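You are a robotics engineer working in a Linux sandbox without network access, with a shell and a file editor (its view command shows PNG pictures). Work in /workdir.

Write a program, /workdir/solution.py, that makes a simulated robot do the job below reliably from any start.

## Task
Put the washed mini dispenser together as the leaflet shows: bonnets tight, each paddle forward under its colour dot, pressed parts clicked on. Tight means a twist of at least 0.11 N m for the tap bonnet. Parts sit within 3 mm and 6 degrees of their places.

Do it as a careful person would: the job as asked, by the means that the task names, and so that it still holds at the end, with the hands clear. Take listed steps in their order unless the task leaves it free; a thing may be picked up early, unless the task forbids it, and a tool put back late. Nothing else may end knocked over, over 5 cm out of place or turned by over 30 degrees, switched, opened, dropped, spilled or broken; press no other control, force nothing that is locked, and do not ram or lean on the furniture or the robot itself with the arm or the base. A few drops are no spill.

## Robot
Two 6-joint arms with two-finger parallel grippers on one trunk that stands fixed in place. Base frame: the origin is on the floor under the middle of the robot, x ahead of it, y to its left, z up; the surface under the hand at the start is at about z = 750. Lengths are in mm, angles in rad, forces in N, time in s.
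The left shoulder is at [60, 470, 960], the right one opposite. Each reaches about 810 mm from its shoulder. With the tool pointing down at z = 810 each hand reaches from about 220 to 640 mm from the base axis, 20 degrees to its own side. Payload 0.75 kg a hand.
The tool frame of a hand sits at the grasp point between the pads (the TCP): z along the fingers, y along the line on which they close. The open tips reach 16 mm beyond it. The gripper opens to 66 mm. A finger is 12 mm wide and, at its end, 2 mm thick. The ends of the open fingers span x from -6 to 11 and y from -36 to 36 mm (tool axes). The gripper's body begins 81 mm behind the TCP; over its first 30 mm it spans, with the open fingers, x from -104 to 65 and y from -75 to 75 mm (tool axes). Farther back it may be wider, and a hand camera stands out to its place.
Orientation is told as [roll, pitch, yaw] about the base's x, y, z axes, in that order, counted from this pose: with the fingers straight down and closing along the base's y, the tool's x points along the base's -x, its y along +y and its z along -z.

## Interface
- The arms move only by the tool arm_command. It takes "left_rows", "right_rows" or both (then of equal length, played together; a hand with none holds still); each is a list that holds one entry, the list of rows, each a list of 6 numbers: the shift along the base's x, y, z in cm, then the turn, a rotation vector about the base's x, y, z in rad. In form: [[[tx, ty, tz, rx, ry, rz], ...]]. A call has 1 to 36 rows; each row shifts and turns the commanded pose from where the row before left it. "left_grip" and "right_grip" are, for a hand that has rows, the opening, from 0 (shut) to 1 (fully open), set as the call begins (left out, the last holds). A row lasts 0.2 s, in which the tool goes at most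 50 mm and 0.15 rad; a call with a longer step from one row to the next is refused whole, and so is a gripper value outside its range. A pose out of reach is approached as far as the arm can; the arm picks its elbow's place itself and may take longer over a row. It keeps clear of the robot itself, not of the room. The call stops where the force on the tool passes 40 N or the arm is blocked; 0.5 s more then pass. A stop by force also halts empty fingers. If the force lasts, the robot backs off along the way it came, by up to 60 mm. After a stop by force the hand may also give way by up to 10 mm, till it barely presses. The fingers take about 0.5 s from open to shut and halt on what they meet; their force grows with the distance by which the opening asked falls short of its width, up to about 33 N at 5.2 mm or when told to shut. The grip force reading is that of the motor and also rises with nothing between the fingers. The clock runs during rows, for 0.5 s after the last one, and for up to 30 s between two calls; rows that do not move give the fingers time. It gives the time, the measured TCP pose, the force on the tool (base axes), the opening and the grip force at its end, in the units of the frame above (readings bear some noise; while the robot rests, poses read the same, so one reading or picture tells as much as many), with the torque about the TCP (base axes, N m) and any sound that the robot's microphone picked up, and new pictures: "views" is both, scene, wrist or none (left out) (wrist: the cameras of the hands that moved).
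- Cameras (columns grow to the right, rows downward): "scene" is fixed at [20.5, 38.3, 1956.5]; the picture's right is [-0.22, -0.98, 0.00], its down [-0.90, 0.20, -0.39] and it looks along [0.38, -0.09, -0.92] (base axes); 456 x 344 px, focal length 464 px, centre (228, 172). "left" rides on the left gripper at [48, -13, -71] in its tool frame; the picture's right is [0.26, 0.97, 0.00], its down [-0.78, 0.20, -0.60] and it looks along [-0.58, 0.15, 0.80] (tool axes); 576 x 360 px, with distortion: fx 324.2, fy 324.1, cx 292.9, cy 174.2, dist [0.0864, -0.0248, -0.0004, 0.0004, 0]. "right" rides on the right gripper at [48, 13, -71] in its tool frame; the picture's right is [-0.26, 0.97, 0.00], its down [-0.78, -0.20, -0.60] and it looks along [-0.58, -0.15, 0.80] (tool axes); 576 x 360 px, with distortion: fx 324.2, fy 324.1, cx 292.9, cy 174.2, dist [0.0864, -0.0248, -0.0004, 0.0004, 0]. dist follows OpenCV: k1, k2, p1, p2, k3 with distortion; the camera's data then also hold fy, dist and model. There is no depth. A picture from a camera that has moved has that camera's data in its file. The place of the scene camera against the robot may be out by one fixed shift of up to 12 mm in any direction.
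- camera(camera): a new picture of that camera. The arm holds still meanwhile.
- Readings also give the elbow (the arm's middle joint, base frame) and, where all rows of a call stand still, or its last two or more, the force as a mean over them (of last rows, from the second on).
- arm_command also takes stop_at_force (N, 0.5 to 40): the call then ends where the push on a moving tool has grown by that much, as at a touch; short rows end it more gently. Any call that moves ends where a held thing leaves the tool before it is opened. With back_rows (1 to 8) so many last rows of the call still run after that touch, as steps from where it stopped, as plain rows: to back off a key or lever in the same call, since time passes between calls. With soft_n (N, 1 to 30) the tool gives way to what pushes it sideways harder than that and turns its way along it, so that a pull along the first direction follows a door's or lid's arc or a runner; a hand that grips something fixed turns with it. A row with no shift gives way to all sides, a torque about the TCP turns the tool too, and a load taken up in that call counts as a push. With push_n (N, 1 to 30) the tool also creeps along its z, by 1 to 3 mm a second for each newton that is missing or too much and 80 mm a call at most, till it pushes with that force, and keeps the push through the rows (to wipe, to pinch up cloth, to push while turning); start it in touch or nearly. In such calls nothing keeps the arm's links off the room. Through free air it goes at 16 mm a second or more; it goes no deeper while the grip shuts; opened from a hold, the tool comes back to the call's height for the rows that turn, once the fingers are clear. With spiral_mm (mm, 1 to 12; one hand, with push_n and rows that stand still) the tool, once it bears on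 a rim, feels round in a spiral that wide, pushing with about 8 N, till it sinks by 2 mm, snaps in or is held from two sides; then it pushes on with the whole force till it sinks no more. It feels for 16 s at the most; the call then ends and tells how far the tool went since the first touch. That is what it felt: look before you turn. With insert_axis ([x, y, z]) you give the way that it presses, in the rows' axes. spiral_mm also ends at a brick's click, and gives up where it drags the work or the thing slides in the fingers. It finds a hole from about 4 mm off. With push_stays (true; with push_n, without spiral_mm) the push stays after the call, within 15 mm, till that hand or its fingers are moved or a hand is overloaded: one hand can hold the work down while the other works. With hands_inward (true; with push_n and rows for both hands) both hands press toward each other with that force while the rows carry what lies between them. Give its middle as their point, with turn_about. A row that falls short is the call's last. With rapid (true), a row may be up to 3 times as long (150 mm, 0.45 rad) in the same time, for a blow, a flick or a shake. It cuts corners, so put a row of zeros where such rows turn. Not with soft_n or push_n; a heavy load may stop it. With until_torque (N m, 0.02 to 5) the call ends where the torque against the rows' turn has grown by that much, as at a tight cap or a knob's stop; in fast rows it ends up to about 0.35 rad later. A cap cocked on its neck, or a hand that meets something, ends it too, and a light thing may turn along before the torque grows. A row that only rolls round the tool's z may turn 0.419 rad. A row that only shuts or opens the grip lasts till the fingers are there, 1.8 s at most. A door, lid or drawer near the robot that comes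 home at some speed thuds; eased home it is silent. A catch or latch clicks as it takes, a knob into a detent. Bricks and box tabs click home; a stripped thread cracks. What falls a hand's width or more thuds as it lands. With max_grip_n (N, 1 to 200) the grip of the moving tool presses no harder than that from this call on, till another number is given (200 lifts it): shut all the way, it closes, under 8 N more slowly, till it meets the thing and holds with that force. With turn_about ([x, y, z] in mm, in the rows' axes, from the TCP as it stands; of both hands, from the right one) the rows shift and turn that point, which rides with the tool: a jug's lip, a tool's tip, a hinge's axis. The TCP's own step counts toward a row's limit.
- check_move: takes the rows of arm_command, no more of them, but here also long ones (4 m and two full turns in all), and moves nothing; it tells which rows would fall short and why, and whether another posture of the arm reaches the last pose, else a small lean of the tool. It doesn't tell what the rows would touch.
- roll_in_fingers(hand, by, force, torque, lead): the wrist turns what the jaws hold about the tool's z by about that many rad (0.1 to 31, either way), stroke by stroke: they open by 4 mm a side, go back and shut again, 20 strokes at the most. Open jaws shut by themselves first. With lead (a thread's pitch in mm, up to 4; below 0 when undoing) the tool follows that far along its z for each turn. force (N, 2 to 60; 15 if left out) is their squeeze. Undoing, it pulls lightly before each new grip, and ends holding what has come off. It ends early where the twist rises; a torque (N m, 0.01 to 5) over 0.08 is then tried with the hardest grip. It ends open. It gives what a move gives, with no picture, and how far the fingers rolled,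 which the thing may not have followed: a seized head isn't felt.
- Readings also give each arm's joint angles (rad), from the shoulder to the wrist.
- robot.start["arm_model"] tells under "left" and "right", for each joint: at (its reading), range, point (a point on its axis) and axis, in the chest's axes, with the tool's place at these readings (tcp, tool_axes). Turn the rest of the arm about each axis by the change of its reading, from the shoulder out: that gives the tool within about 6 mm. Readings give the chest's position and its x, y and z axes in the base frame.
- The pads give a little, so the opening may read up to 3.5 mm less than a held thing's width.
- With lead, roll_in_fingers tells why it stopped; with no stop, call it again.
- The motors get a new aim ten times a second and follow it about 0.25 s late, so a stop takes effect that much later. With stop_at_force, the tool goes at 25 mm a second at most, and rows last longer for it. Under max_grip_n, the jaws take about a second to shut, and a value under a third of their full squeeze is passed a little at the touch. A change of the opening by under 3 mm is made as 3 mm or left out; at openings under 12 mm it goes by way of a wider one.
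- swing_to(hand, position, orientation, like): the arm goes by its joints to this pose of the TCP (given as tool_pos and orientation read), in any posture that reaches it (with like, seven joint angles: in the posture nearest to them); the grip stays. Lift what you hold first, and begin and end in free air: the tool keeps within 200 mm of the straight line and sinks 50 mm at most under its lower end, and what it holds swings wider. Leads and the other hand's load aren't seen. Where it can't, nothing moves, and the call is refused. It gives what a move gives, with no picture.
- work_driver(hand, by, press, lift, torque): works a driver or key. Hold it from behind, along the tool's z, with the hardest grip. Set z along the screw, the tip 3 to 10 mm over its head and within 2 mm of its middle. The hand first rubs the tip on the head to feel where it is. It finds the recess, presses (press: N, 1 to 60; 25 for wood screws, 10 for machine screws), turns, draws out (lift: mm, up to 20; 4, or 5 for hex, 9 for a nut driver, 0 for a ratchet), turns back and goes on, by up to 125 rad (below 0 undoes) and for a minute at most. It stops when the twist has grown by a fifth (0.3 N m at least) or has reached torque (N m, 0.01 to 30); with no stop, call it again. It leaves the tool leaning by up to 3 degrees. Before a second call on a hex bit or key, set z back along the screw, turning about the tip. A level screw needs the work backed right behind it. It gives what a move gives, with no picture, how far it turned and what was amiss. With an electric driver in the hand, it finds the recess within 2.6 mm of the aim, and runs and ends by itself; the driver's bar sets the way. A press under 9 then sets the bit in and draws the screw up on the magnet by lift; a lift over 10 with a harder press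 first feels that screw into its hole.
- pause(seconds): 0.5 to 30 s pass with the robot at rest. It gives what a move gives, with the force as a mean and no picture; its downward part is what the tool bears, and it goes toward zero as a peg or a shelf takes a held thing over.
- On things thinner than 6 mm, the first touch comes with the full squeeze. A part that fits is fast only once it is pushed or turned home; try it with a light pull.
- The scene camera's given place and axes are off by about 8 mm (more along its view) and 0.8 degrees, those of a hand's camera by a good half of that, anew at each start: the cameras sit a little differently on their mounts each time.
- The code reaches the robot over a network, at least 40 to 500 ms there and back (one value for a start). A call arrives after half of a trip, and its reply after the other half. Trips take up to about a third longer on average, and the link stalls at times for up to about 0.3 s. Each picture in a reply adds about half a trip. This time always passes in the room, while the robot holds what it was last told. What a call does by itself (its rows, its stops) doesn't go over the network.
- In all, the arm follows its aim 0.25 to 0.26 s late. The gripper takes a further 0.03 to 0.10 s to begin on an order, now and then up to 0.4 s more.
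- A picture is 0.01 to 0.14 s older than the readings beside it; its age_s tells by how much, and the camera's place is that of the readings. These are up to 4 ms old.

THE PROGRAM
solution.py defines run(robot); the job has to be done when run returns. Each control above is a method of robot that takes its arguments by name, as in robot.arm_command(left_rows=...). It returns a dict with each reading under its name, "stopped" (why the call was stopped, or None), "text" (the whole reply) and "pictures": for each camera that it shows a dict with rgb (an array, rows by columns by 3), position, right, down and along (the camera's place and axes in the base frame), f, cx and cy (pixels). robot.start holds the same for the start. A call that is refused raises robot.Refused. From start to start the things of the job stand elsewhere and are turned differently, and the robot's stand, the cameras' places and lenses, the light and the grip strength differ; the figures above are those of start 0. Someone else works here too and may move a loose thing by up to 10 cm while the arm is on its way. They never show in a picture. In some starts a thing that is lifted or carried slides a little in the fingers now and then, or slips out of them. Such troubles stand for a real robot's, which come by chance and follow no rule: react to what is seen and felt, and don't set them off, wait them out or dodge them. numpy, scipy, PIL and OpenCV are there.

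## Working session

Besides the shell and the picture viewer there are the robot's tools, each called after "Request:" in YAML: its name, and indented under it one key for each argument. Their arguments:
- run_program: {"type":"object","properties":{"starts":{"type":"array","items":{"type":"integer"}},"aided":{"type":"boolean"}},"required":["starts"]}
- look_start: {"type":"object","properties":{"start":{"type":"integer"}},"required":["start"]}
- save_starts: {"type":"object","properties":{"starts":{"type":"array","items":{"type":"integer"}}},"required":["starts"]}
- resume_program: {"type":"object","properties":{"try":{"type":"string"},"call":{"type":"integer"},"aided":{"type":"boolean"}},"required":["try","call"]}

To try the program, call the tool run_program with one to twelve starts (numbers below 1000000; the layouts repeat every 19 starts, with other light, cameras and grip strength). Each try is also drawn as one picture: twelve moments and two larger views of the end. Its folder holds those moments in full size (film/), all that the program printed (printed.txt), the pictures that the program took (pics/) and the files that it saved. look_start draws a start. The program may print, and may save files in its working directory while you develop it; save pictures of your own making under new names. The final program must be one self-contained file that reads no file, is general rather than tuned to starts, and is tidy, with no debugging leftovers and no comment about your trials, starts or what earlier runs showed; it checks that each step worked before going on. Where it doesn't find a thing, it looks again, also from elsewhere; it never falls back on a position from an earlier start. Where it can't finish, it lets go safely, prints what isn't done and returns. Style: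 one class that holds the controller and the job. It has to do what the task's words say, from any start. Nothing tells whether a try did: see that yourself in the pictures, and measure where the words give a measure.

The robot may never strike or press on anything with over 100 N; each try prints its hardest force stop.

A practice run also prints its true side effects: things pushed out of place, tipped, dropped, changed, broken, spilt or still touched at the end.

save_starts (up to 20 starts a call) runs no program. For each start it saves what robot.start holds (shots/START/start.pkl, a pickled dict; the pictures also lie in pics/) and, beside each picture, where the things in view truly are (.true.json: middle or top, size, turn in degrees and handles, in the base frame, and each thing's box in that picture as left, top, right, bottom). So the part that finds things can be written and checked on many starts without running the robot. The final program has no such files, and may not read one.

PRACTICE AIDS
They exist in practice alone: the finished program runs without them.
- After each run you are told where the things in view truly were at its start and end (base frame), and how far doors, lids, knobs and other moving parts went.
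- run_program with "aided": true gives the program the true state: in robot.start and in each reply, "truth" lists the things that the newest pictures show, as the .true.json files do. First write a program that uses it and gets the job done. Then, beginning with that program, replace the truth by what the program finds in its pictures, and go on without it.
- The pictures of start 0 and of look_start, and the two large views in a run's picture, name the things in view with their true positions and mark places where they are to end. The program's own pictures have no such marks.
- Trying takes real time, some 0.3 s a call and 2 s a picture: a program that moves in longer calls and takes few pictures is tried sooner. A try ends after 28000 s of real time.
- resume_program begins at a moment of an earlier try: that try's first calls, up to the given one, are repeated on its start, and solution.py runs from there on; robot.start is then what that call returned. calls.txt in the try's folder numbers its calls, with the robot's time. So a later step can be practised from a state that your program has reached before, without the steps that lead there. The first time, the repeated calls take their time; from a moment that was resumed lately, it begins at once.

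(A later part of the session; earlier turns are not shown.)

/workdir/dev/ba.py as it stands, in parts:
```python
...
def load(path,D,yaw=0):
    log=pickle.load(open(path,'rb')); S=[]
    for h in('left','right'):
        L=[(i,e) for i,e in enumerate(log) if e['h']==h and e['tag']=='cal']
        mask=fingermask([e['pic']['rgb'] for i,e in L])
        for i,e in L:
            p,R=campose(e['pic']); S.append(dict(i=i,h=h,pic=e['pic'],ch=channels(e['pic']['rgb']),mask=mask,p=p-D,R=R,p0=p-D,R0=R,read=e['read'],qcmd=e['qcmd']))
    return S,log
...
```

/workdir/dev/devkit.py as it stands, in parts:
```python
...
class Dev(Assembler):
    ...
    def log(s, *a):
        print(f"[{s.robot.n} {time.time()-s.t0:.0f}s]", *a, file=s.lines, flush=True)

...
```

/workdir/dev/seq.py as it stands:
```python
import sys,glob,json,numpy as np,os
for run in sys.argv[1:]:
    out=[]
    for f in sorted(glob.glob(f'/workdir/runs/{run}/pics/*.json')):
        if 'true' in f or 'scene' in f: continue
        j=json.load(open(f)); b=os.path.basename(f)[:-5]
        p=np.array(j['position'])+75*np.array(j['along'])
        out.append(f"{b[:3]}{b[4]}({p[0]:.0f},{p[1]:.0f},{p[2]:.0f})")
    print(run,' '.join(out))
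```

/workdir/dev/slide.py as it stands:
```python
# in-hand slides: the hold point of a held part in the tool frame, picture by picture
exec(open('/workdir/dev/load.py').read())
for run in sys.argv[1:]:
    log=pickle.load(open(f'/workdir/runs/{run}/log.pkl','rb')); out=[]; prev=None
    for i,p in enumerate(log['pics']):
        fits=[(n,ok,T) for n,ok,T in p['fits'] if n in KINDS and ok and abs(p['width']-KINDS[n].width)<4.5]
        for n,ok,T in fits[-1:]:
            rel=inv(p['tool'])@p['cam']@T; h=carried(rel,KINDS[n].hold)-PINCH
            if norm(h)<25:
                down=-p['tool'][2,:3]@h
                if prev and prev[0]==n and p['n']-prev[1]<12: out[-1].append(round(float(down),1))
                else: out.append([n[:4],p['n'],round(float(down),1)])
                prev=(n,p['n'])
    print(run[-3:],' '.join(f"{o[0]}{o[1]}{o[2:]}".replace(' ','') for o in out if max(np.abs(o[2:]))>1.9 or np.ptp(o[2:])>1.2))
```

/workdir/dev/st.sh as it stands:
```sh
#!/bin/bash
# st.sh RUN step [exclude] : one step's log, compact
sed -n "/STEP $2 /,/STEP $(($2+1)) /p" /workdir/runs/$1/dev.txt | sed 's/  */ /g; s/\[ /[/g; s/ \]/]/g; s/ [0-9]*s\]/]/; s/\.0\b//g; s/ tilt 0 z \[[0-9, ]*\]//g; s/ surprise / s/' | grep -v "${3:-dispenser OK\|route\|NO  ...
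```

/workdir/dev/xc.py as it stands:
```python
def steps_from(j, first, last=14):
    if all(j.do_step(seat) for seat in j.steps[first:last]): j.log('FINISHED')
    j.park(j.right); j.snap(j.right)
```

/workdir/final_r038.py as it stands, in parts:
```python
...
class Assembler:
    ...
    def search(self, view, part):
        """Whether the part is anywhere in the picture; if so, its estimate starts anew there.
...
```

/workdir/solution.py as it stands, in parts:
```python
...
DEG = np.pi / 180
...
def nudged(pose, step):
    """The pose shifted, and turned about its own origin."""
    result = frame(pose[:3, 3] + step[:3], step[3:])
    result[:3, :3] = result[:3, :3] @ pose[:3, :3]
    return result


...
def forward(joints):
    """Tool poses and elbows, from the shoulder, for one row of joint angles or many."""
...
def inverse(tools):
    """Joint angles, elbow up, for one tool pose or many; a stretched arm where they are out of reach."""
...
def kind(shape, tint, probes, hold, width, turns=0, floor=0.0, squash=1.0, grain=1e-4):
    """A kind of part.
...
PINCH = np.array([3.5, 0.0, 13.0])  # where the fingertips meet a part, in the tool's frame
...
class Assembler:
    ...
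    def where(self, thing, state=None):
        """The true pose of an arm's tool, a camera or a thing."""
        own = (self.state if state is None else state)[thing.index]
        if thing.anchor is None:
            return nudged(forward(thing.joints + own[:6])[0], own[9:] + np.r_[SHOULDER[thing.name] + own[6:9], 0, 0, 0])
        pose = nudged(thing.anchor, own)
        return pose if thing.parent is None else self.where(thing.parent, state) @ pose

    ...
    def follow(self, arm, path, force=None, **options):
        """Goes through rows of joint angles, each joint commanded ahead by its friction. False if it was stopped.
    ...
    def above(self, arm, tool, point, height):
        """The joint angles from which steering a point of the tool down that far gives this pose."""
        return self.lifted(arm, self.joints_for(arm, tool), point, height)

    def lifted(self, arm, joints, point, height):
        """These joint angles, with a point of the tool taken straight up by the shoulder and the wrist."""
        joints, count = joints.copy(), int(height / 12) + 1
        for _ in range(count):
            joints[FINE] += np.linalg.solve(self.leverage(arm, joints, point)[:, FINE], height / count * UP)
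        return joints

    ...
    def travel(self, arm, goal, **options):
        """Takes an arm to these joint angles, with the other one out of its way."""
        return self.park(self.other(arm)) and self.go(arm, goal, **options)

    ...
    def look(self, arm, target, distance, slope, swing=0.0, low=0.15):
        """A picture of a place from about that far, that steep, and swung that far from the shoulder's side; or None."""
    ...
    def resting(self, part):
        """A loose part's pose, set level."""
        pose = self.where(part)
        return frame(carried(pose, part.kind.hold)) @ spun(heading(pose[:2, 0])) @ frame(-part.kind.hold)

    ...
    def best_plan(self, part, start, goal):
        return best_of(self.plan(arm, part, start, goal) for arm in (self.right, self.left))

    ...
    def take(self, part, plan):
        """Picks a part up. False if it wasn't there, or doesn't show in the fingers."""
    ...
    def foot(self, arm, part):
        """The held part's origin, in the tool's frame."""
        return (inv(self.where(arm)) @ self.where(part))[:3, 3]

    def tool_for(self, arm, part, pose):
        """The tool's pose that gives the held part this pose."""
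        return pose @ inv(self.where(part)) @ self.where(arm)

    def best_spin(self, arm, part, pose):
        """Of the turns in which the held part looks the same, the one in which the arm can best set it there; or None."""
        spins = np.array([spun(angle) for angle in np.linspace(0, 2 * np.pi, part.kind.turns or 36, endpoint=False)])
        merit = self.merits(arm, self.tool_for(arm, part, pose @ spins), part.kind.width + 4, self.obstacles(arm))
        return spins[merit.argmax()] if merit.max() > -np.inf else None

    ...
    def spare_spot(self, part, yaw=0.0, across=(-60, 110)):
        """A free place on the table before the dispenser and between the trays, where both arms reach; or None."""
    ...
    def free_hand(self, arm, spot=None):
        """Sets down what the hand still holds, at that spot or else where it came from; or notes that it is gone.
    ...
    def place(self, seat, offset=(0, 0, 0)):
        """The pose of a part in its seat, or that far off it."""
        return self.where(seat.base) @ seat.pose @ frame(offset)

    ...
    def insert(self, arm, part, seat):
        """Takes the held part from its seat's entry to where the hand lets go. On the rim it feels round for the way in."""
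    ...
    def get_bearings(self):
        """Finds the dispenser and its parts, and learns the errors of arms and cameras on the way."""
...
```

```bash
cd /workdir; cat > dev/sheet.py <<'E'
import sys,glob,cv2,numpy as np
run=sys.argv[1]; ims=[]
for n in sys.argv[2].split(','):
    f=[g for g in glob.glob(f'/workdir/runs/{run}/pics/{int(n):03d}_*.png') if 'scene' not in g][0]
    im=cv2.imread(f)[::-1,::-1].astype(np.float32); im=np.uint8(255*np.clip(im/np.percentile(im,99.7),0,1)**.85).copy()
    cv2.putText(im,n,(5,22),0,.8,(0,255,255),2); ims.append(im)
c=int(sys.argv[3]) if sys.argv[3:] else 3
while len(ims)%c: ims.append(ims[0]*0)
cv2.imwrite('/workdir/tmp/a.png',np.vstack([np.hstack(ims[i:i+c]) for i in range(0,len(ims),c)]))
E
python3 dev/sheet.py 038_start308 234,246,258,495,507,519,530,535,558,622,633,643 3; sed -n '195,240p;450,485p' runs/038_start308/calls.txt | awk '{printf "%s:%.1f ", $1, $2-p; p=$2}'
```

```text
195:502.7 196:3.1 197:4.2 198:2.9 199:2.8 200:2.5 201:2.2 202:2.3 203:1.5 204:1.1 205:2.6 206:1.3 207:2.8 208:2.2 209:3.1 210:2.8 211:2.5 212:2.3 213:1.8 214:8.0 215:1.1 216:2.6 217:1.3 218:6.4 219:0.8 220:2.3 221:2.4 222:1.3 223:1.1 224:2.8 225:0.9 226:9.2 227:0.8 228:2.3 229:2.3 230:0.9 231:2.3 232:1.6 233:1.3 234:1.2 235:1.3 236:1.2 237:2.7 238:1.5 239:1.6 240:1.1 450:606.5 451:0.8 452:2.8 453:2.2 454:4.3 455:3.1 456:4.4 457:3.1 458:4.6 459:3.3 460:4.2 461:3.3 462:0.9 463:3.5 464:1.4 465:4.5 466:3.1 467:4.5 468:3.2 469:4.5 470:3.2 471:4.5 472:3.3 473:0.8 474:3.7 475:1.5 476:4.6 477:3.1 478:0.9 479:1.4 480:2.7 481:7.6 482:0.9 483:2.7 484:2.7 485:1.2 
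```

View /workdir/tmp/a.png

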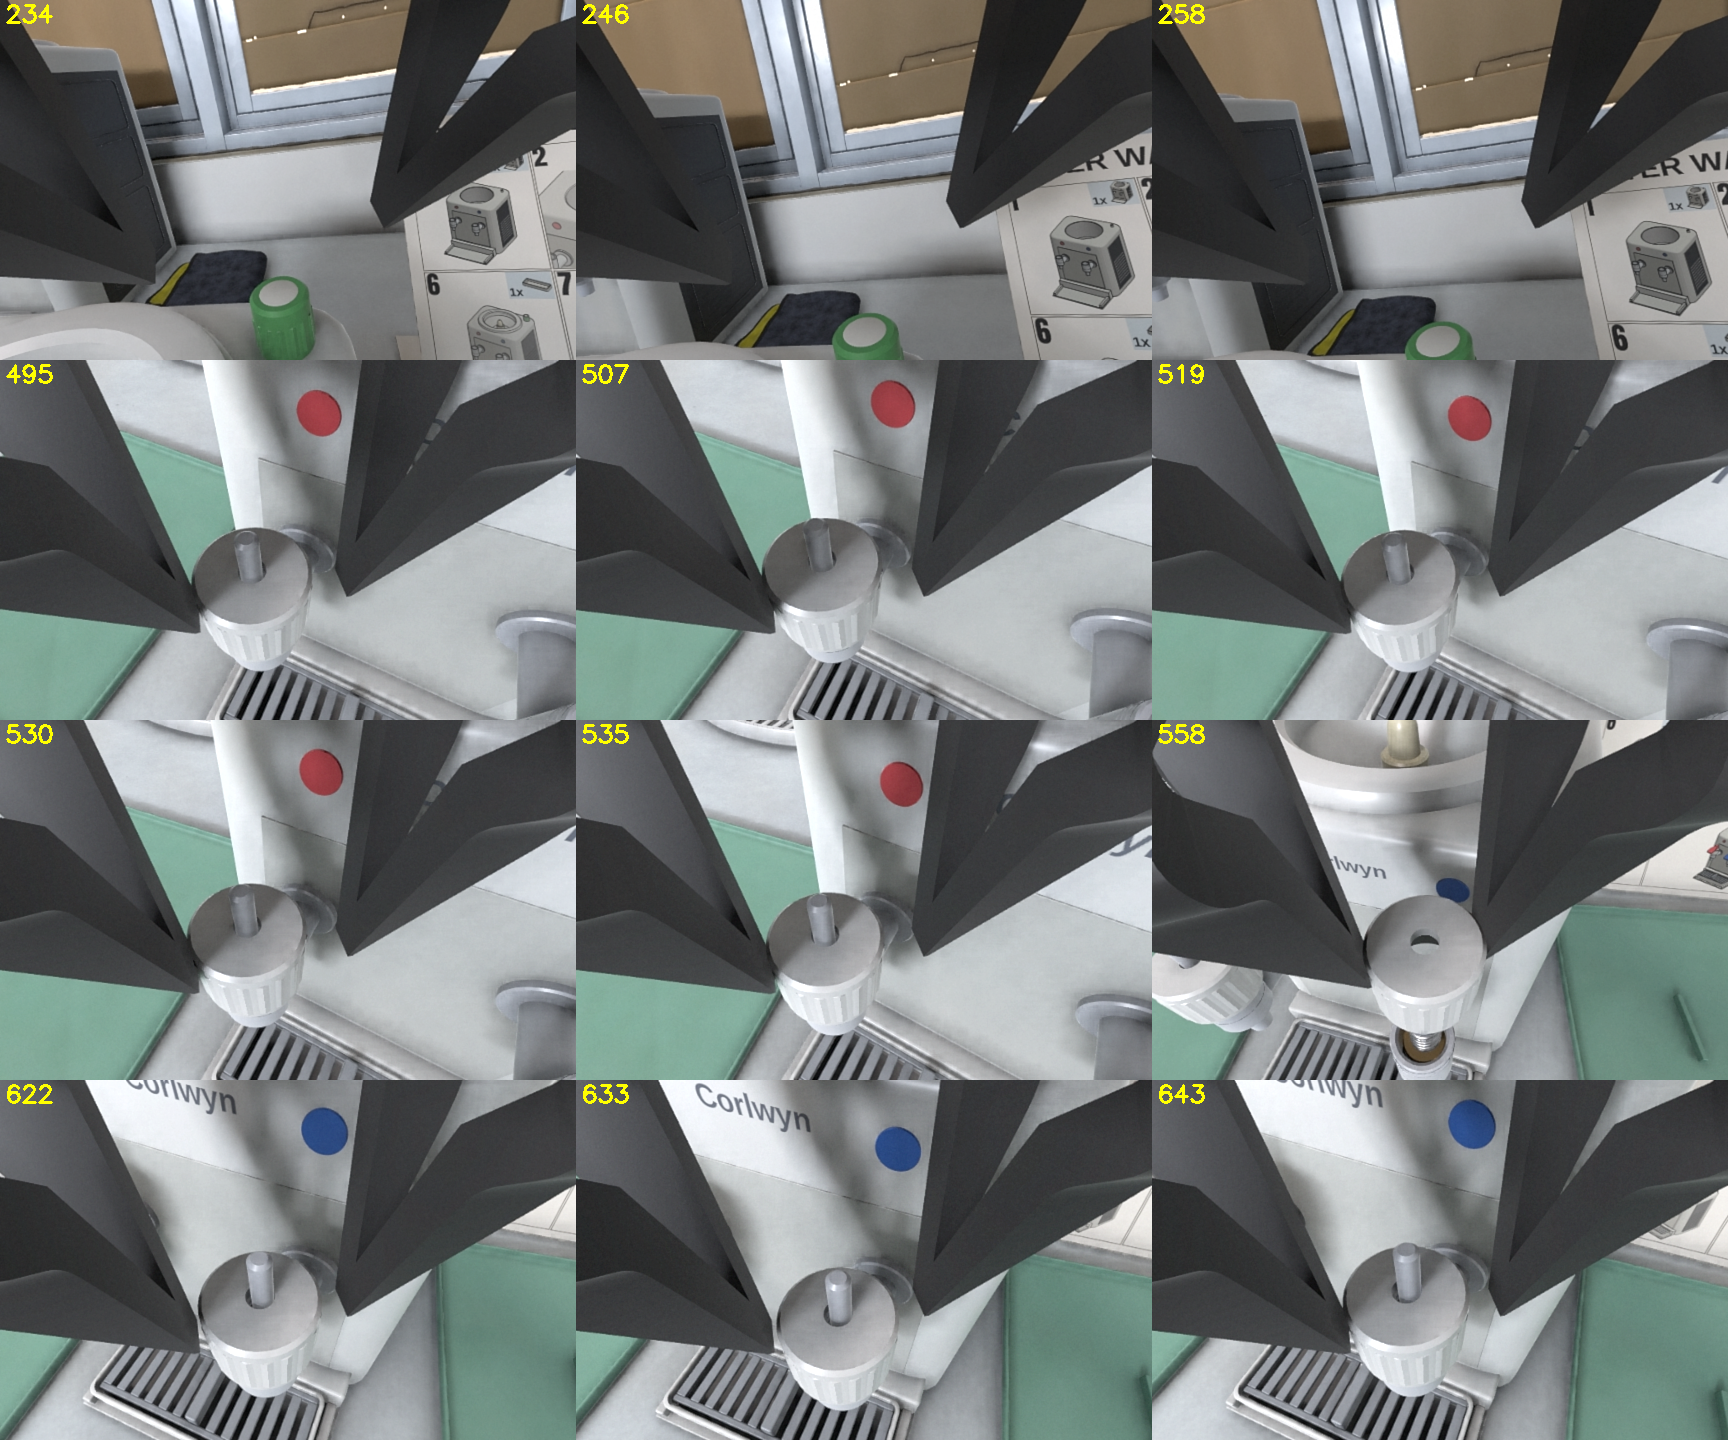

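```bash
cd /workdir; grep -l "held thing left" runs/*/dev.txt | while read f; do echo $f $(grep -c "held thing left" $f) $(grep -c -i "thud" $f); done; grep -h -i -E "heard" runs/03[3-9]*/dev.txt | sed 's/.*>>//' | sort | uniq -c | sort -rn | head
```

```text
runs/031_start3/dev.txt 2 0
runs/032_start107/dev.txt 1 0
runs/034_start114/dev.txt 1 0
runs/034_start117/dev.txt 1 0
runs/036_start143/dev.txt 1 1
runs/036_start149/dev.txt 1 0
runs/037_start157/dev.txt 1 0
runs/037_start158/dev.txt 1 0
runs/037_start164/dev.txt 1 0
    168  heard: snap
      4  heard: thud
      3  heard: pop
```

```bash
cd /workdir; for f in $(grep -l -E "thud|pop" runs/0*/dev.txt); do echo "== $f"; grep -E -B3 -A3 "heard: (thud|pop)" $f | cut -c1-170 | head -24; done | head -120; for r in 034_start114 034_start117 036_start149 037_start157 037_start158; do echo "== $r"; grep -B4 -A2 "held thing left" runs/$r/dev.txt | cut -c1-190; done
```

```text
== runs/021_start0/dev.txt
[83 268s] pic 26 right baffle OK share 0.76 n 207 surprise 1.3 step [-0.51 -0.21 -0.44 -2.58 -0.11 -0.01]
[83 268s] spin merit -0.586654724519449
[83 268s] route 52.4390044959305 [ 0.87 13.29]
[84 272s]    >> heard: pop
[85 275s] pic 27 right dispenser NO share 1.00 n 42 surprise 7.7 step [-1.43 -3.67 -4.48  0.4  -0.12  0.03]
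[85 275s] pic 27 right baffle OK share 0.77 n 204 surprise 3.1 step [0.23 0.33 0.87 0.07 0.03 0.02]
[85 275s] seen F [ 9.1  7.1 -0.4] w 16.6 q3 0.54 lag [ -3. -10. -20.   0.  10.  -5.] part [-1.18  0.11 29.06 -0.91 -0.96 -0.06] Tz 0.01 <[539.0, -91.0, 949.0] yaw 53.0 ti
== runs/034_start114/dev.txt
[537 2412s] lower 3 6 0 F [-5.3 -5.5  7.4] w 16.7 q3 0.53 lag [ 0. 33. 16.  5. -1.  7.] part [1.25 0.31 0.78 0.59 2.88 2.98] Tz -0.04 <[384.0, -44.0, 948.0] yaw -87.0 til
[538 2420s]    >> heard: snap
[538 2420s] lower 3 13 0 F [-12.8 -15.5  12. ] w 16.7 q3 0.51 lag [  0.  45.  32.   3. -16.   0.] part [-0.29 -0.48  1.2   1.12  3.26  2.96] Tz -0.1 <[382.0, -44.0, 946.0
[541 2435s]    >> heard: pop
[542 2437s] pic 119 right dispenser OK share 1.00 n 153 surprise 1.0 step [-0.71 -0.18  0.2  -0.01 -0.04  0.04]
[542 2437s] pic 119 right spike OK share 0.91 n 101 surprise 3.1 step [-0.3  -0.43  0.77  0.16 -0.03  0.05]
[542 2438s] pic 119 right bonnet OK share 0.93 n 147 surprise 3.6 step [-0.48  0.06 -0.84 -0.13  0.18  0.03]
== runs/034_start117/dev.txt
[578 2603s] pic 139 right blue paddle NO None
[578 2603s] route 3 3 98 [-1.83 20.  ]
[579 2604s]    >> right hand out of reach, approached as far as the arm can: row 1 (row 1: the arm is stretched; short by 25.0 mm and 0.017 rad)
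[580 2607s]    >> heard: pop
[581 2608s] route 1 2 99 [11.05 20.  ]
[583 2612s] route 1 2 30 [20. 20.]
[585 2617s] route 1 2 30 [20. 20.]
== runs/034_start122/dev.txt
[594 2681s] lower 3 6 0 F [ 8.4 10.9 18. ] w 16.7 q3 0.49 lag [-0. 46. -6. -0.  9.  4.] part [0.4  0.36 1.51 1.17 0.58 0.48] Tz 0.0 <[405.0, -44.0, 948.0] yaw -92.0 tilt 
[595 2688s]    >> heard: snap
[595 2688s] lower 3 13 0 F [-7.3 -5.5 15.1] w 16.7 q3 0.49 lag [-1. 54. 12. -3. -3.  3.] part [-0.68  0.58  0.44  1.4   0.69  0.73] Tz -0.05 <[405.0, -44.0, 946.0] yaw -9
[598 2703s]    >> heard: pop
[599 2707s] pic 135 right dispenser NO share 0.87 n 82 surprise 6.7 step [ 3.14  3.53 -0.61 -0.09  0.12 -0.1 ]
[599 2707s] pic 135 right dispenser OK share 0.87 n 82 surprise 3.5 step [ 3.17  3.54  0.33 -0.05  0.13 -0.2 ]
[599 2707s] pic 135 right dispenser OK share 0.85 n 82 surprise 2.0 step [ 3.21  3.53  0.61 -0.04  0.15 -0.26]
== runs/036_start137/dev.txt
[557 2358s] pic 133 right bonnet OK share 0.68 n 162 surprise 0.6 step [-0.02  0.13 -0.28 -0.33 -0.06  0.35]
[557 2358s] pic 133 right bonnet OK share 0.72 n 160 surprise 0.5 step [-0.01  0.14 -0.27 -0.38 -0.63  1.2 ]
[557 2358s] seen F [ 1.8  1.1 13.8] w 31.5 q3 0.83 lag [ 0. 40.  4.  0.  7. -0.] part [ 1.6   2.46 37.36 -1.91 -1.8   0.02] Tz -0.01 <[464.0, -96.0, 961.0] yaw 26.0 tilt 
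[562 2381s]    >> heard: thud
[562 2381s] settled F [-1.1 -0.8  4.7] w 31.4 q3 0.79 lag [-0. 30. -0.  0. 13. -0.] part [ 1.95  2.   28.17 -0.6  -0.43 -0.  ] Tz 0.03 <[467.0, -94.0, 953.0] yaw 25.0 til
[563 2388s] spot bonnet (-195, 100, 0) 27
[563 2388s] spin merit 3.6126615665676893
--
[616 2649s] lower 8 5.0 0 F [-5.4 -4.5 10.8] w 31.2 q3 0.90 lag [ 0. 42.  5.  0. -7.  0.] part [-0.62 -0.82 10.22  0.3   0.4  -0.09] Tz -0.01 <[461.0, -98.0, 937.0] yaw -
[617 2654s] lower 8 2 [ 2.84 -1.64  0.  ] F [-10.7  -7.6   5.7] w 31.2 q3 0.89 lag [ -8.  32.   5.  -2. -12.   2.] part [-0.47 -0.09  9.54  0.37  0.31  0.02] Tz 0.0 <[461
[618 2658s] lower 8 2 [-0.   -3.27  0.  ] F [-7.6 -6.9  3.2] w 31.2 q3 0.89 lag [-3. 26.  6. -3. -5.  0.] part [-1.36 -2.91  6.89  1.21  0.83  0.14] Tz 0.0 <[460.0, -101.
[620 2665s]    >> heard: thud
[622 2671s] pic 143 right dispenser OK share 0.89 n 119 surprise 2.1 step [ 0.61  0.21  0.09 -0.05 -0.13  0.31]
[622 2671s] pic 143 right dispenser OK share 0.90 n 120 surprise 1.1 step [ 0.35  0.13  0.27 -0.03 -0.27  0.4 ]
[622 2671s] pic 143 right dispenser OK share 0.91 n 120 surprise 0.5 step [ 0.32  0.13  0.29 -0.03 -0.29  0.41]
== runs/036_start141/dev.txt
[439 1662s] pic 120 right bonnet OK share 0.92 n 159 surprise 0.8 step [-0.18 -0.32  0.37 -0.07 -0.22 -0.41]
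[439 1662s] spin merit 3.413549079747647
[439 1662s] route 11 4 224 [20.    3.67]
[440 1675s]    >> heard: thud
[441 1678s] pic 121 right dispenser OK share 0.89 n 36 surprise 1.5 step [-0.    0.61  0.42 -0.09 -0.07  0.08]
[441 1678s] pic 121 right dispenser OK share 0.92 n 38 surprise 0.4 step [-0.06  0.06 -0.09 -0.03 -0.15  0.04]
[441 1678s] pic 121 right dispenser OK share 0.89 n 36 surprise 0.2 step [-0.07  0.03 -0.14 -0.03 -0.15  0.06]
== runs/036_start143/dev.txt
[205 778s] pic 53 right grille OK share 0.94 n 263 surprise 0.5 step [ 0.07 -0.03  0.35  0.01 -0.08 -0.08]
[205 779s] spin merit 2.3890650131125053
[205 779s] route 14 4 251 [13.2   6.27]
[206 785s]    >> heard: thud
[206 785s]    >> stopped in row 9 (right hand): the held thing left the tool; the commanded pose is now the measured one
[207 787s] spot grille (-160, -20, 0) 9
[207 787s] route 1 2 30 [20. 20.]
== 034_start114
[403 1328s] pic 97 right bonnet OK share 0.85 n 197 surprise 0.7 step [-0.06 -0.09 -1.03 -0.09  0.02  0.01]
[403 1328s] bonnet [-0.29 -0.15  5.07 -0.17 -0.14  0.  ]
[404 1345s] stroke 4 4.7 twist 0.03 off [ 0.78 -1.83 25.08] <[408.0, -43.0, 927.0] yaw 75.0 tilt 0 z [914.0, 940.0]> <[499.0, -91.0, 870.0] yaw -90.0 tilt 0 z [750.0, 989.0]> F [ 3.4  3.3 -2
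[406 1370s] stroke 5 4.2 twist 0.12 off [-0.22 -2.02 23.51] <[407.0, -44.0, 927.0] yaw -4.0 tilt 0 z [914.0, 940.0]> <[498.0, -91.0, 870.0] yaw -90.0 tilt 0 z [750.0, 989.0]> F [7.9 8.9 3.4]
[408 1383s]    >> stopped in row 7 (right hand): the held thing left the tool; the commanded pose is now the measured one
[408 1383s] stroke 6 3.8 twist 0.01 off [ 0.67 -0.4  32.45] <[407.0, -44.0, 927.0] yaw -6.0 tilt 0 z [914.0, 940.0]> <[498.0, -91.0, 870.0] yaw -90.0 tilt 0 z [750.0, 989.0]> F [-1.5 -2.1  0
[410 1389s] route 1 2 30 [20. 20.]
== 034_start117
[425 1539s] bonnet [-0.6  -0.81  2.04 -0.2   0.34  0.  ]
[426 1555s] stroke 12 1.1 twist 0.07 off [-1.92  0.86 18.74] <[378.0, 49.0, 924.0] yaw -68.0 tilt 0 z [911.0, 937.0]> <[466.0, -4.0, 870.0] yaw -93.0 tilt 0 z [750.0, 989.0]> F [ 2.6 -2.8  5
[428 1583s] stroke 13 0.7 twist 0.04 off [-2.39  0.74 18.58] <[378.0, 48.0, 923.0] yaw -148.0 tilt 0 z [910.0, 936.0]> <[466.0, -5.0, 870.0] yaw -93.0 tilt 0 z [750.0, 989.0]> F [-8.5 10.  -
[430 1609s] stroke 14 0.2 twist 0.43 off [-1.09  0.11 19.32] <[378.0, 48.0, 923.0] yaw 161.0 tilt 0 z [910.0, 936.0]> <[465.0, -5.0, 870.0] yaw -93.0 tilt 0 z [750.0, 989.0]> F [-4.9  8.8  0
[432 1630s]    >> stopped in row 32 (left hand): the held thing left the tool; the commanded pose is now the measured one
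[432 1630s] stroke 15 -0.2 twist -0.01 off [-15.68  -5.27  19.97] <[380.0, 26.0, 923.0] yaw 166.0 tilt 0 z [910.0, 936.0]> <[471.0, -20.0, 870.0] yaw -88.0 tilt 0 z [750.0, 989.0]> F [-0.8  
[434 1633s] route 1 2 30 [ 7.28 20.  ]
== 036_start149
[43 181s] pic 24 left baffle OK share 0.82 n 241 surprise 2.0 step [ 0.36 -0.95  1.55 -0.02 -0.16 -0.19]
[43 181s] pic 24 left baffle OK share 0.83 n 241 surprise 2.0 step [ 0.36 -0.94  1.58  0.01 -0.16 -0.2 ]
[47 187s] at grasp [-0.29  0.77  0.72  0.14  0.57  0.11]
[48 188s] width 16.4 33.1
[49 192s]    >> stopped in row 10 (left hand): the held thing left the tool; the commanded pose is now the measured one
[50 193s] spot baffle (-180, 30, 0) 12
[50 194s] route 1 2 30 [20. 20.]
== 037_start157
[89 361s] pic 31 right collar OK share 0.58 n 191 surprise 0.6 step [-0.05 -0.75  0.26 -0.02 -0.47  0.22]
[89 361s] pic 31 right collar OK share 0.58 n 189 surprise 0.4 step [-0.07 -0.74  0.25 -0.1  -1.    0.49]
[89 361s] spin merit 3.930930317521949
[89 361s] route 10 3 60 [20. 20.]
[90 366s]    >> stopped in row 6 (right hand): the held thing left the tool; the commanded pose is now the measured one
[91 367s] spot collar (-185, 90, 0) 8
[91 368s] route 1 2 30 [20. 20.]
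== 037_start158
[93 367s] route 1 2 30 [20. 20.]
[95 374s] pic 33 left collar OK share 0.91 n 242 surprise 1.1 step [-0.07  0.28  0.86 -0.17 -0.05 -0.03]
[97 379s] at grasp [ 0.41 -0.72 -0.59 -0.49  0.15  0.05]
[98 380s] width 18.8 32.8
[99 384s]    >> stopped in row 9 (left hand): the held thing left the tool; the commanded pose is now the measured one
[100 386s] spot collar (-220, 100, 0) 6
[100 387s] route 1 2 30 [20. 20.]
```

```bash
cd /workdir; dev/st.sh 037_start157 1 'route|NO None' 215 | cut -c1-240 | head -70
```

```text
[82] STEP 1 collar
[82] plan right collar lean 25 here 2.7 there 3.9 q [0.59 0.41 1.37 0.04 0.96 -0.01]
[82] plan left collar None
[82] take right collar 5.4 lean 25 here 2.7 there 3.9 q [0.59 0.41 1.37 0.04 0.96 -0.01]
[82] route 11 4 90 [13.14 17.66]
[84] pic 30 right collar OK share 0.86 n 234 s1.5 step [0.56 0.34 -0.99 0.02 -0.01 -0.04]
[84] pic 30 right collar OK share 0.86 n 234 s1.3 step [0.56 0.34 -0.99 0. -0.01 -0.05]
[84] pic 30 right collar OK share 0.86 n 234 s1.2 step [0.56 0.34 -0.99 0. -0.01 -0.05]
[86] at grasp [0.39 0.38 0.07 -0.05 0.01 0.12]
[87] width 18.8 30.9
[89] pic 31 right collar OK share 0.58 n 190 s1 step [-0.05 -0.74 0.25 -0.03 -0.46 0.21]
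[89] pic 31 right collar OK share 0.58 n 191 s0.6 step [-0.05 -0.75 0.26 -0.02 -0.47 0.22]
[89] pic 31 right collar OK share 0.58 n 189 s0.4 step [-0.07 -0.74 0.25 -0.1 -1. 0.49]
[89] spin merit 3.930930317521949
[89] route 10 3 60 [20. 20.]
[90] >> stopped in row 6 (right hand): the held thing left the tool; the commanded pose is now the measured one
[91] spot collar (-185, 90, 0) 8
[91] route 1 2 30 [20. 20.]
[93] pic 32 right dispenser OK share 0.88 n 302 s1 step [0.38 -0.35 -0.54 0.11 -0.04 0.04]
[93] pic 32 right dispenser OK share 0.87 n 299 s0.9 step [0.29 -0.38 -0.68 0.11 -0.1 0.06]
[93] pic 32 right dispenser OK share 0.87 n 299 s0.9 step [0.28 -0.38 -0.69 0.11 -0.11 0.07]
[93] route 1 2 30 [20. 20.]
[95] pic 33 right dispenser OK share 0.96 n 253 s0.5 step [0.08 0.29 -0.02 -0.06 0.06 -0.04]
[95] route 3 3 60 [20. 20.]
[97] pic 34 right spike OK share 0.89 n 83 s0.3 step [0.17 -0.09 -0.19 -0.03 0.08 0.04]
[97] pic 34 right filter OK share 0.95 n 38 s1.5 step [0.44 0.97 -0.84 -0.13 -0.09 -0.11]
[97] pic 34 right collar OK share 0.90 n 498 s0 step [-0. 0.01 0.05 -0.03 -0. -0.]
[97] plan right collar lean 25 here 3.3 there 3.9 q [0.59 0.41 1.37 0.05 0.96 -0.01]
[97] plan left collar None
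[97] take right collar 6 lean 25 here 3.3 there 3.9 q [0.59 0.41 1.37 0.05 0.96 -0.01]
[97] route 1 2 30 [20. 17.85]
[99] pic 35 right collar NO share 0.08 n 232 s0.5 step [0.11 0.28 -0.03 -0.03 0.04 0.06]
[99] pic 35 right collar NO share 0.06 n 220 s1.2 step [-2.55 -0.43 -1.23 0.04 -0.01 -0.]
[99] pic 35 right collar NO share 0.18 n 350 s5.4 step [17.38 17.73 34.69 0. 0.03 0.06]
[99] route 1 2 30 [20. 20.]
[101] pic 36 right spike OK share 0.67 n 75 s1.2 step [0.3 0.95 -0.45 -0.06 0.07 0.06]
[101] pic 36 right filter NO share 0.14 n 35 s0.1 step [0.01 -0.05 -0. -0. 0. 0.01]
[101] pic 36 right collar OK share 0.90 n 492 s0.1 step [-0.01 -0.05 -0.27 0.07 -0.01 -0.01]
[101] plan right collar lean 34 here -4.6 there 3.4 q [0.66 0.34 1.53 -0.22 0.75 0.47]
[101] plan left collar None
[101] spot collar (-185, 90, 0) 8
[101] plan right collar lean 15 here 2.7 there 4 q [0.6 0.53 1.12 0.04 1.26 -0.]
[101] plan left collar None
[101] plan right collar lean 34 here -4.6 there 1.9 q [1.22 0.9 1.21 -0.41 1.48 2.44]
[101] plan left collar lean 8 here 3.5 there 3 q [-1.17 0.95 0.99 -0.02 1.05 0.08]
[101] relay left -2.955731157482103 5.872074779070677 [-185. 90. 0.] 0
[101] take left collar 5.1 lean 8 here 3.5 there 3 q [-1.17 0.95 0.99 -0.02 1.05 0.08]
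[101] route 4 3 60 [20. 20.]
[102] route 1 2 30 [20. 20.]
[104] pic 37 left collar OK share 0.90 n 242 s2.5 step [0.66 -1.87 0.69 0.07 0.16 0.17]
[104] pic 37 left collar OK share 0.90 n 242 s2.4 step [0.66 -1.88 0.68 0.05 0.16 0.18]
[104] pic 37 left collar OK share 0.90 n 242 s2.4 step [0.66 -1.89 0.68 0.04 0.16 0.18]
[108] at grasp [1.17 0.35 1.78 -1.34 0.18 1.21]
[109] width 18.8 31.1
[111] pic 38 left collar OK share 0.87 n 104 s1.1 step [-0.21 0.33 0.9 -0.14 -0.05 0.06]
[111] pic 38 left collar OK share 0.85 n 104 s0.8 step [-0.21 0.31 0.91 -0.18 0.12 -0.1]
[111] pic 38 left collar OK share 0.84 n 104 s0.7 step [-0.21 0.32 0.93 -0.15 -1.25 1.28]
[111] spot collar (-185, 90, 0) 8
[111] spin merit 2.8993413169092834
[111] route 8 4 132 [20. 18.17]
[113] set F [-5.4 14.8 0.9] w 18.8 q3 0.96 lag [1. 16. 7. -2. -13. 3.] part [-1.04 1.35 1.97 0.66 0.1 -0.05] Tz 0 <[287, -68, 775] yaw -111 tilt 1 z [750, 801]> 
[114] set F [-5.5 13.3 6.5] w 18.8 q3 0.96 lag [2. 32. 4. -0. -3. 2.] part [-1.12 -1.69 -0.04 0.06 -0.11 -0.07] Tz -0.06 <[288, -70, 774] yaw -111> 
[118] pic 39 left collar OK share 0.81 n 232 s0.7 step [-0.1 0.13 -0.71 -0.25 0.05 0.06]
[118] pic 39 left collar OK share 0.81 n 232 s0.4 step [-0.1 0.13 -0.71 -0.25 0.05 0.06]
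[118] pic 39 left collar OK share 0.82 n 232 s0.2 step [-0.1 0.13 -0.71 -0.25 0.06 0.06]
[118] plan right collar lean 15 here 2.7 there 4 q [0.6 0.53 1.13 0.04 1.25 -0.]
[118] plan left collar None
[118] take right collar 5.9 lean 15 here 2.7 there 4 q [0.6 0.53 1.13 0.04 1.25 -0.]
[118] route 4 3 60 [18.2 20.]
[119] route 3 3 60 [20. 19.06]
```

```bash
cd /workdir; dev/st.sh 037_start158 1 'route|NO None' 215 | cut -c1-200 | head -40; echo; dev/st.sh 036_start149 0 'route|NO None' 215 | cut -c1-200 | head -30
```

```text
[92] STEP 1 collar
[92] plan right collar None
[92] plan left collar None
[92] spot collar (-220, 100, 0) 6
[92] plan right collar lean 28 here 1.7 there 1.7 q [0.63 0.73 0.84 0.1 1.06 -0.06]
[92] plan left collar None
[92] plan right collar None
[92] plan left collar lean 0 here 3.9 there 3.5 q [-0.91 0.81 1.27 -0.03 1.02 -0.61]
[92] relay left -inf 1.953394396037367 [-220. 100. 0.] 0
[92] take left collar 6.5 lean 0 here 3.9 there 3.5 q [-0.91 0.81 1.27 -0.03 1.02 -0.61]
[92] route 3 3 60 [14.37 20.]
[93] route 1 2 30 [20. 20.]
[95] pic 33 left collar OK share 0.91 n 242 s1.1 step [-0.07 0.28 0.86 -0.17 -0.05 -0.03]
[97] at grasp [0.41 -0.72 -0.59 -0.49 0.15 0.05]
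[98] width 18.8 32.8
[99] >> stopped in row 9 (left hand): the held thing left the tool; the commanded pose is now the measured one
[100] spot collar (-220, 100, 0) 6
[100] route 1 2 30 [20. 20.]
[102] pic 35 left filter OK share 0.98 n 62 s1.1 step [0.03 0.92 0.19 -0.39 0.06 0.12]
[102] pic 35 left collar OK share 0.97 n 494 s0 step [0.01 -0. -0.04 0.02 0.01 0.02]
[102] plan right collar None
[102] plan left collar None
[102] spot collar (-220, 100, 0) 6
[102] plan right collar lean 28 here 1.6 there 1.7 q [0.63 0.73 0.84 0.1 1.06 -0.06]
[102] plan left collar None
[102] plan right collar None
[102] plan left collar lean 0 here 3.9 there 3.5 q [-0.91 0.81 1.27 -0.03 1.03 -0.61]
[102] relay left -inf 1.9259458622699819 [-220. 100. 0.] 0
[102] take left collar 6.5 lean 0 here 3.9 there 3.5 q [-0.91 0.81 1.27 -0.03 1.03 -0.61]
[102] route 1 2 30 [20. 20.]
[104] pic 36 left collar OK share 0.93 n 246 s1.6 step [0.13 -0.36 1. -0.17 -0.02 -0.02]
[108] at grasp [-0.44 -0.71 1.16 -0.12 0.19 -0.1]
[109] width 18.7 32.7
[111] pic 37 left collar OK share 0.89 n 76 s3.6 step [0.05 -1.85 2.14 -0.03 0.06 -0.08]
[111] pic 37 left collar OK share 0.91 n 77 s1.7 step [0.04 -1.87 2.16 -0.05 0.18 -0.08]
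[111] pic 37 left collar OK share 0.91 n 77 s0.6 step [0.06 -1.87 2.17 -0.06 0.11 -0.16]
[111] spot collar (-220, 100, 0) 6
[111] spin merit 3.6038327924839675
[111] route 12 4 90 [20. 7.33]
[113] set F [-3.1 5. 3.5] w 18.7 q3 1.27 lag [-2. 22. -5. 2. 4. 0.] part [0.44 1.16 2.93 -0.2 0.02 0.23] Tz 0.04 <[380, 58, 774] yaw -136 tilt 1 z [749, 800]> 

[33] STEP 0 baffle
[33] plan right baffle None
[33] plan left baffle lean 28 here 2.3 there -8.8 q [-0.87 0.9 0.58 0.01 1.19 -0.07]
[33] spot baffle (-180, 30, 0) 12
[33] plan right baffle lean 25 here 2.3 there 3.9 q [0.77 0.6 1.11 0.05 0.96 0.01]
[33] plan left baffle lean 28 here 2.4 there -8.8 q [-0.87 0.9 0.58 0.01 1.19 -0.07]
[33] plan right baffle None
[33] plan left baffle lean 8 here 3.9 there 3.9 q [-1.15 0.71 1.4 -0.01 0.9 -0.1]
[33] relay left -9.041573815515589 4.913998170794073 [-180. 30. 0.] 0
[33] take left baffle 6.4 lean 8 here 3.9 there 3.9 q [-1.15 0.71 1.4 -0.01 0.9 -0.1]
[33] route 1 2 30 [20. 20.]
[35] pic 20 left baffle NO share 0.24 n 240 s1.3 step [0.05 1.41 0.92 -0.15 -0.11 -0.]
[35] pic 20 left baffle NO share 0.19 n 234 s1.2 step [-2.03 1.85 1.48 -0.11 -0.03 -0.03]
[35] pic 20 left baffle NO share 0.26 n 171 s2.8 step [15.74 -11.52 -12.11 0.08 0.04 0.05]
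[35] route 1 2 30 [20. 20.]
[37] route 1 2 30 [20. 20.]
[39] route 1 2 30 [20. 20.]
[41] pic 23 left filter OK share 0.94 n 66 s1 step [0.51 -0.22 0.78 0.1 0.14 0.14]
[41] pic 23 left baffle OK share 0.87 n 142 s0.6 step [0.05 -0.28 0.98 0.49 -0.05 -0.03]
[41] plan right baffle None
[41] plan left baffle lean 31 here 2 there -7.9 q [-0.92 0.87 0.65 0.19 1.14 -0.42]
[41] spot baffle (-180, 30, 0) 12
[41] plan right baffle lean 25 here 2.3 there 3.9 q [0.77 0.6 1.11 0.05 0.96 0.01]
[41] plan left baffle lean 31 here 2.2 there -7.9 q [-0.92 0.87 0.65 0.19 1.14 -0.42]
[41] plan right baffle None
[41] plan left baffle lean 8 here 3.7 there 3.9 q [-1.15 0.71 1.4 -0.01 0.9 -0.1]
[41] relay left -8.576981629185564 4.914035597299151 [-180. 30. 0.] 0
[41] take left baffle 6.2 lean 8 here 3.7 there 3.9 q [-1.15 0.71 1.4 -0.01 0.9 -0.1]
[41] route 1 2 30 [20. 20.]
[43] pic 24 left baffle OK share 0.83 n 241 s2 step [0.36 -0.94 1.59 0.01 -0.18 -0.18]
```

```bash
cd /workdir; python3 dev/slide.py $(ls runs | grep -E "^03[4679]_") 2>&1 | cut -c1-260; ls runs | grep -E "^03[0-9]" | cut -c1-3 | uniq -c | tr '\n' ' '
```

```text
108 baff58[-2.4,-3.2,-2.3] coll86[-2.4,-1.9,-2.0] plun283[1.2,1.9,2.2] plun305[2.2,2.7,3.1] spri327[-2.5,-2.5,-3.6] spri350[-0.6,-1.8,-1.9]
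110 gril245[1.0,2.1,1.8]
111 
112 baff62[-1.0,-2.4,-0.6] coll110[-1.0,1.8,1.5] spri350[0.5,0.6,3.4] spri372[3.5,-1.2,-2.5]
114 coll106[-2.5,-2.5,-2.5] filt191[-2.3,-2.2,-2.2] plun304[1.6,2.1,2.4] spri326[1.0,1.5,2.2,1.0,1.6] red520[2.0,2.2,2.0]
115 baff55[0.8,-0.4,1.2] filt144[-3.1] plun276[1.6,3.8,2.5] spri303[-0.4,-2.1,0.0] spri325[3.0,-0.7,-0.8] red500[2.3,2.5,2.5]
116 filt238[-1.6,-2.0,-1.9] spri422[-1.9,1.1,0.0] red639[2.0] blue681[1.0,1.1,2.1]
117 baff72[1.3,1.4,2.0] filt196[-2.1,-2.1,-2.2] pan219[-0.3,4.2,6.0] spri331[-1.1,-1.4,-0.1] bonn499[-0.5,-0.4,0.8]
119 pan191[0.8,-0.3,3.4]
120 baff70[-1.8,-2.4,-2.3] coll116[0.4,1.9,2.0] pan238[2.6,-1.0,-1.1] plun333[1.6,2.1,2.3] spri352[0.0,0.0,-2.5]
122 baff60[2.3] gril260[2.8] spri372[2.2,0.8,1.0]
126 baff72[-2.3,-2.3,-1.6] pan243[-2.6,-2.5,-2.5] spri357[-2.4,-1.2,-3.6,-3.8,-3.9] spri394[0.4,-2.2,-1.3]
133 plun322[3.7,2.5,2.8] spri368[1.8,-0.5,-1.0]
136 baff43[5.4] coll89[0.6,1.8,1.8] filt146[-2.2,-2.1,-2.2] spri314[-1.5,-1.9,-2.0]
137 baff41[-2.1] baff58[-1.3,-2.6,-2.7] spik137[2.0,2.2,2.1] pan211[2.9,-0.1,-0.1] plun300[1.4,4.4,3.6] spri321[3.4,0.4,0.2] spri343[2.0,2.0,2.6] spri367[1.6,1.2,2.0] spri397[2.4,0.6,1.9] bonn457[-0.3,2.3,2.6]
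140 pan211[0.1,10.4,10.3] spri352[1.8,0.1,-1.3]
141 filt219[-2.0,-2.0,-2.1] gril313[-1.1,1.2,1.1] spri416[3.0,1.5,2.0] red569[2.1]
142 baff58[0.7,1.8,2.0] coll103[-2.3,-2.1,-2.1] gril237[2.3]
143 
144 coll103[-2.0,2.3,2.6] spik141[-1.3,2.7,2.6] pan203[0.4,3.8,3.8] spri350[-0.2,-0.8,-2.1] spri403[6.0,3.2,3.9] bonn425[-0.7,2.4,2.3] blue609[2.5,2.4,2.5]
147 baff36[2.5] baff53[-1.9,-0.5,-0.3] plun284[0.2,1.2,1.5] spri356[1.1,0.0,-0.3]
148 baff59[-2.2,-2.0,-1.7]
149 
151 baff58[0.8,0.7,-0.5] plun306[0.7,2.5,1.6] spri329[-1.7,-2.8,-2.8] spri352[-0.8,-2.0,-1.9]
153 baff57[-0.7,-2.0,-1.7] spri319[-1.1,0.5,0.7] spri343[-0.4,-2.5,-2.3]
154 baff39[-0.5,-0.4,-1.7] plun249[1.3,1.8,2.0] spri298[-0.7,1.4,0.8]
156 baff55[0.5,-0.6,0.8] spik136[0.8,5.3,5.4] pan203[0.3,-2.5,-2.8] pan224[-2.7,0.1] plun337[2.1,2.8,3.1] plun361[1.3,4.6,2.2] spri405[1.8,2.1,1.2]
157 bonn473[-0.9,1.2,1.3]
158 baff73[0.4,0.6,-0.9] coll111[2.2] plun350[1.8,2.3,2.5] spri373[-0.4,0.4,-1.0] spri397[1.5,0.3,0.2] red581[2.3] blue618[2.2,2.1,2.1]
161 spri351[-1.1,-2.1,-2.0]
162 coll70[-2.2,-2.2,-2.2] pan164[-5.5,0.1,0.0] spri314[0.5,-0.8,-1.2] blue539[2.3,2.4,2.3]
164 filt262[-2.2,-2.2,-2.3]
165 baff40[2.1] spik106[2.1] plun261[1.9,2.6,2.5] spri329[-3.3,0.5,1.3]
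167 baff42[-2.3] coll87[-2.3,-2.1,-2.0] spik124[1.5,0.2,0.3] filt147[-2.3] pan187[-1.0,0.5,0.5] plun257[2.3,1.2,1.5] spri324[-2.3,-1.7,-1.4]
168 pan199[-0.8,1.0,3.7] plun270[1.4,3.9,4.0] plun293[3.4,5.7,5.2] spri315[0.4,0.8,-0.4]
169 baff41[0.5,-0.4,1.1] spri301[-0.2,1.3,1.0] bonn397[-1.9,-2.3,-2.3]
308 baff55[1.9,2.4,2.7] pan208[0.4,2.4,5.3]
311 baff41[-2.0] spik139[0.9,6.1,6.2] gril244[-2.4,-2.2,-2.2] plun296[0.7,1.1,2.2] spri319[-1.6,-2.0,-2.0] spri348[-2.9,-3.2,-3.5]
      1 030       1 031       8 032      12 034       1 035      12 036      12 037      12 038       2 039 
```

```bash
cd /workdir; python3 dev/seq.py $(ls runs | grep -E "^038_") | python3 -c "
import sys,re
for l in sys.stdin:
    w=l.split(); print(w[0], ' '.join(x for x in w[1:] if 44<int(x[:3])<330 and (re.search(r',(9[0-4]\d)\)',x))))
"
```

```text
038_start300 047l(308,156,924) 050l(338,261,924)
038_start301 
038_start302 046l(303,299,920) 048l(337,393,920) 215r(268,-83,948) 287r(268,-82,949) 318r(268,-83,948)
038_start303 046l(338,269,931) 049l(368,366,930) 052l(475,389,930)
038_start304 047l(346,216,913) 050l(377,321,912) 052l(484,342,913)
038_start305 045l(403,163,926) 048l(435,267,925) 051l(542,290,926) 054l(533,169,913) 056l(368,281,924)
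038_start306 046l(344,401,920)
038_start307 045l(301,304,928) 048l(331,398,927) 050l(443,420,926)
038_start308 046l(425,277,920)
038_start309 046l(317,166,924) 049l(344,270,924) 123r(370,-11,917)
038_start310 173l(430,360,917)
038_start311 046l(299,262,923) 048l(329,361,921)
```

```bash
cd /workdir; cat > dev/xd.py <<'E'


class Dropper(Dev):
    """practice: lets go of the held part after so many moving rows"""
    drop_in = None

    def drive(s, arm, aims, **o):
        s.cmd = forward(arm.aim)[0]
        return super().drive(arm, aims, **o)

    def send(s, arm, steps, grip=None, **o):
        held = [p for p in s.parts if p.parent is arm]
        if s.drop_in is not None and held and len(steps) > 1:
            if s.drop_in < len(steps):
                k = max(s.drop_in, 1); s.drop_in = None
                super().send(arm, steps[:k], grip, **o)
                more = list(steps[k:k + 2])
                super().send(arm, more, min(held[0].kind.width + 7, 66))
                s.log('DROP', held[0].name, 'at', s.where(held[0])[:3, 3])
                super().send(arm, np.zeros((1, 6)), 0)
                for step in list(steps[:k]) + more: s.cmd = nudged(s.cmd, step)
                arm.aim, arm.trend = inverse(s.cmd), np.zeros(6)
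                return False
            s.drop_in -= len(steps)
        if len(steps) > 1:
            for step in steps: s.cmd = nudged(s.cmd, step)
        return super().send(arm, steps, grip, **o)


Dev = Dropper
E
cat > dev/x11.py <<'E'
exec(open('/workdir/dev/xd.py').read()) if False else None
def experiment(j):
    if not j.get_bearings(): return
    rnd = np.random.default_rng(int(abs(j.where(j.dispenser)[0, 3]) * 1000))
    order = [6, 7, 8, 9, 2, 3, 10, 11, 12, 13, 5, 4, 0, 1]
    for k in order:
        part = j.parts[k]; j.tag = part.name; j.log('STEP', k, part.name)
        if part.anchor is None: continue
        goal = j.place(j.steps[k], j.steps[k].stop) if k >= 4 and k != 5 else j.spare_spot(part)
        plan = j.best_plan(part, j.resting(part), goal) if goal is not None else Record(merit=-np.inf)
        if plan.merit == -np.inf:
            goal = j.resting(part); plan = j.best_plan(part, goal, goal)
        if plan.merit == -np.inf: continue
        arm = plan.arm; j.drop_in = int(rnd.choice([4, 5, 6, 7, 8, 10, 12, 14, 16, 18, 21, 25]))
        if j.take(part, plan):
            spin = j.best_spin(arm, part, goal)
            if spin is not None: j.travel(arm, j.above(arm, j.tool_for(arm, part, goal @ spin), j.foot(arm, part), 60))
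            if j.drop_in is not None:
                j.drop_in = 1; j.follow(arm, [j.lifted(arm, arm.joints, PINCH, 20)], pace=10.0)
        j.drop_in = None
        if part.parent is not arm: continue
        j.free_hand(arm)
        if part.anchor is not None: continue
        j.tag = 'fallen ' + part.name
        view = j.look(arm, part.hint, 250, 62 * DEG)
        r = j.robot.camera(camera='scene')
        L = [t for t in (j.reply.get('truth') or []) + (r.get('truth') or []) if part.name in t['name']]
        j.log('FELL', part.name, 'hint', part.hint, ' '.join(f"<{t['centre']} yaw {t.get('yaw')} tilt {t.get('tilt')} z {t.get('foot_top_z')}>" for t in sorted(L, key=lambda t: norm(t['centre'] - part.hint))[:1]))
        if view is not None and j.search(view, part): j.log('FOUND upright')
E
cat > dev/mkd.sh <<'E'
#!/bin/bash
cd /workdir; cat src/[a-y]_*.py dev/devkit.py dev/xc.py dev/xd.py dev/$1.py > solution.py; python3 -c "import solution"
E
chmod +x dev/mkd.sh; sed -i 1d dev/x11.py; dev/mkd.sh x11; python3 - <<'E'
import sys; sys.path.insert(0,'/workdir')
import solution as S, pickle
class R: start=pickle.load(open('/workdir/shots/200/start.pkl','rb')); Refused=Exception
j=S.Assembler(R); print([p.name for p in j.parts], [s.name for s in j.steps])
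E
```

```text
['baffle', 'collar', 'spike', 'filter', 'pan', 'grille', 'plunger', 'plunger', 'spring', 'spring', 'bonnet', 'bonnet', 'red paddle', 'blue paddle'] ['baffle', 'collar', 'spike', 'filter', 'pan', 'grille', 'plunger', 'plunger', 'spring', 'spring', 'bonnet', 'bonnet', 'red paddle', 'blue paddle']
```

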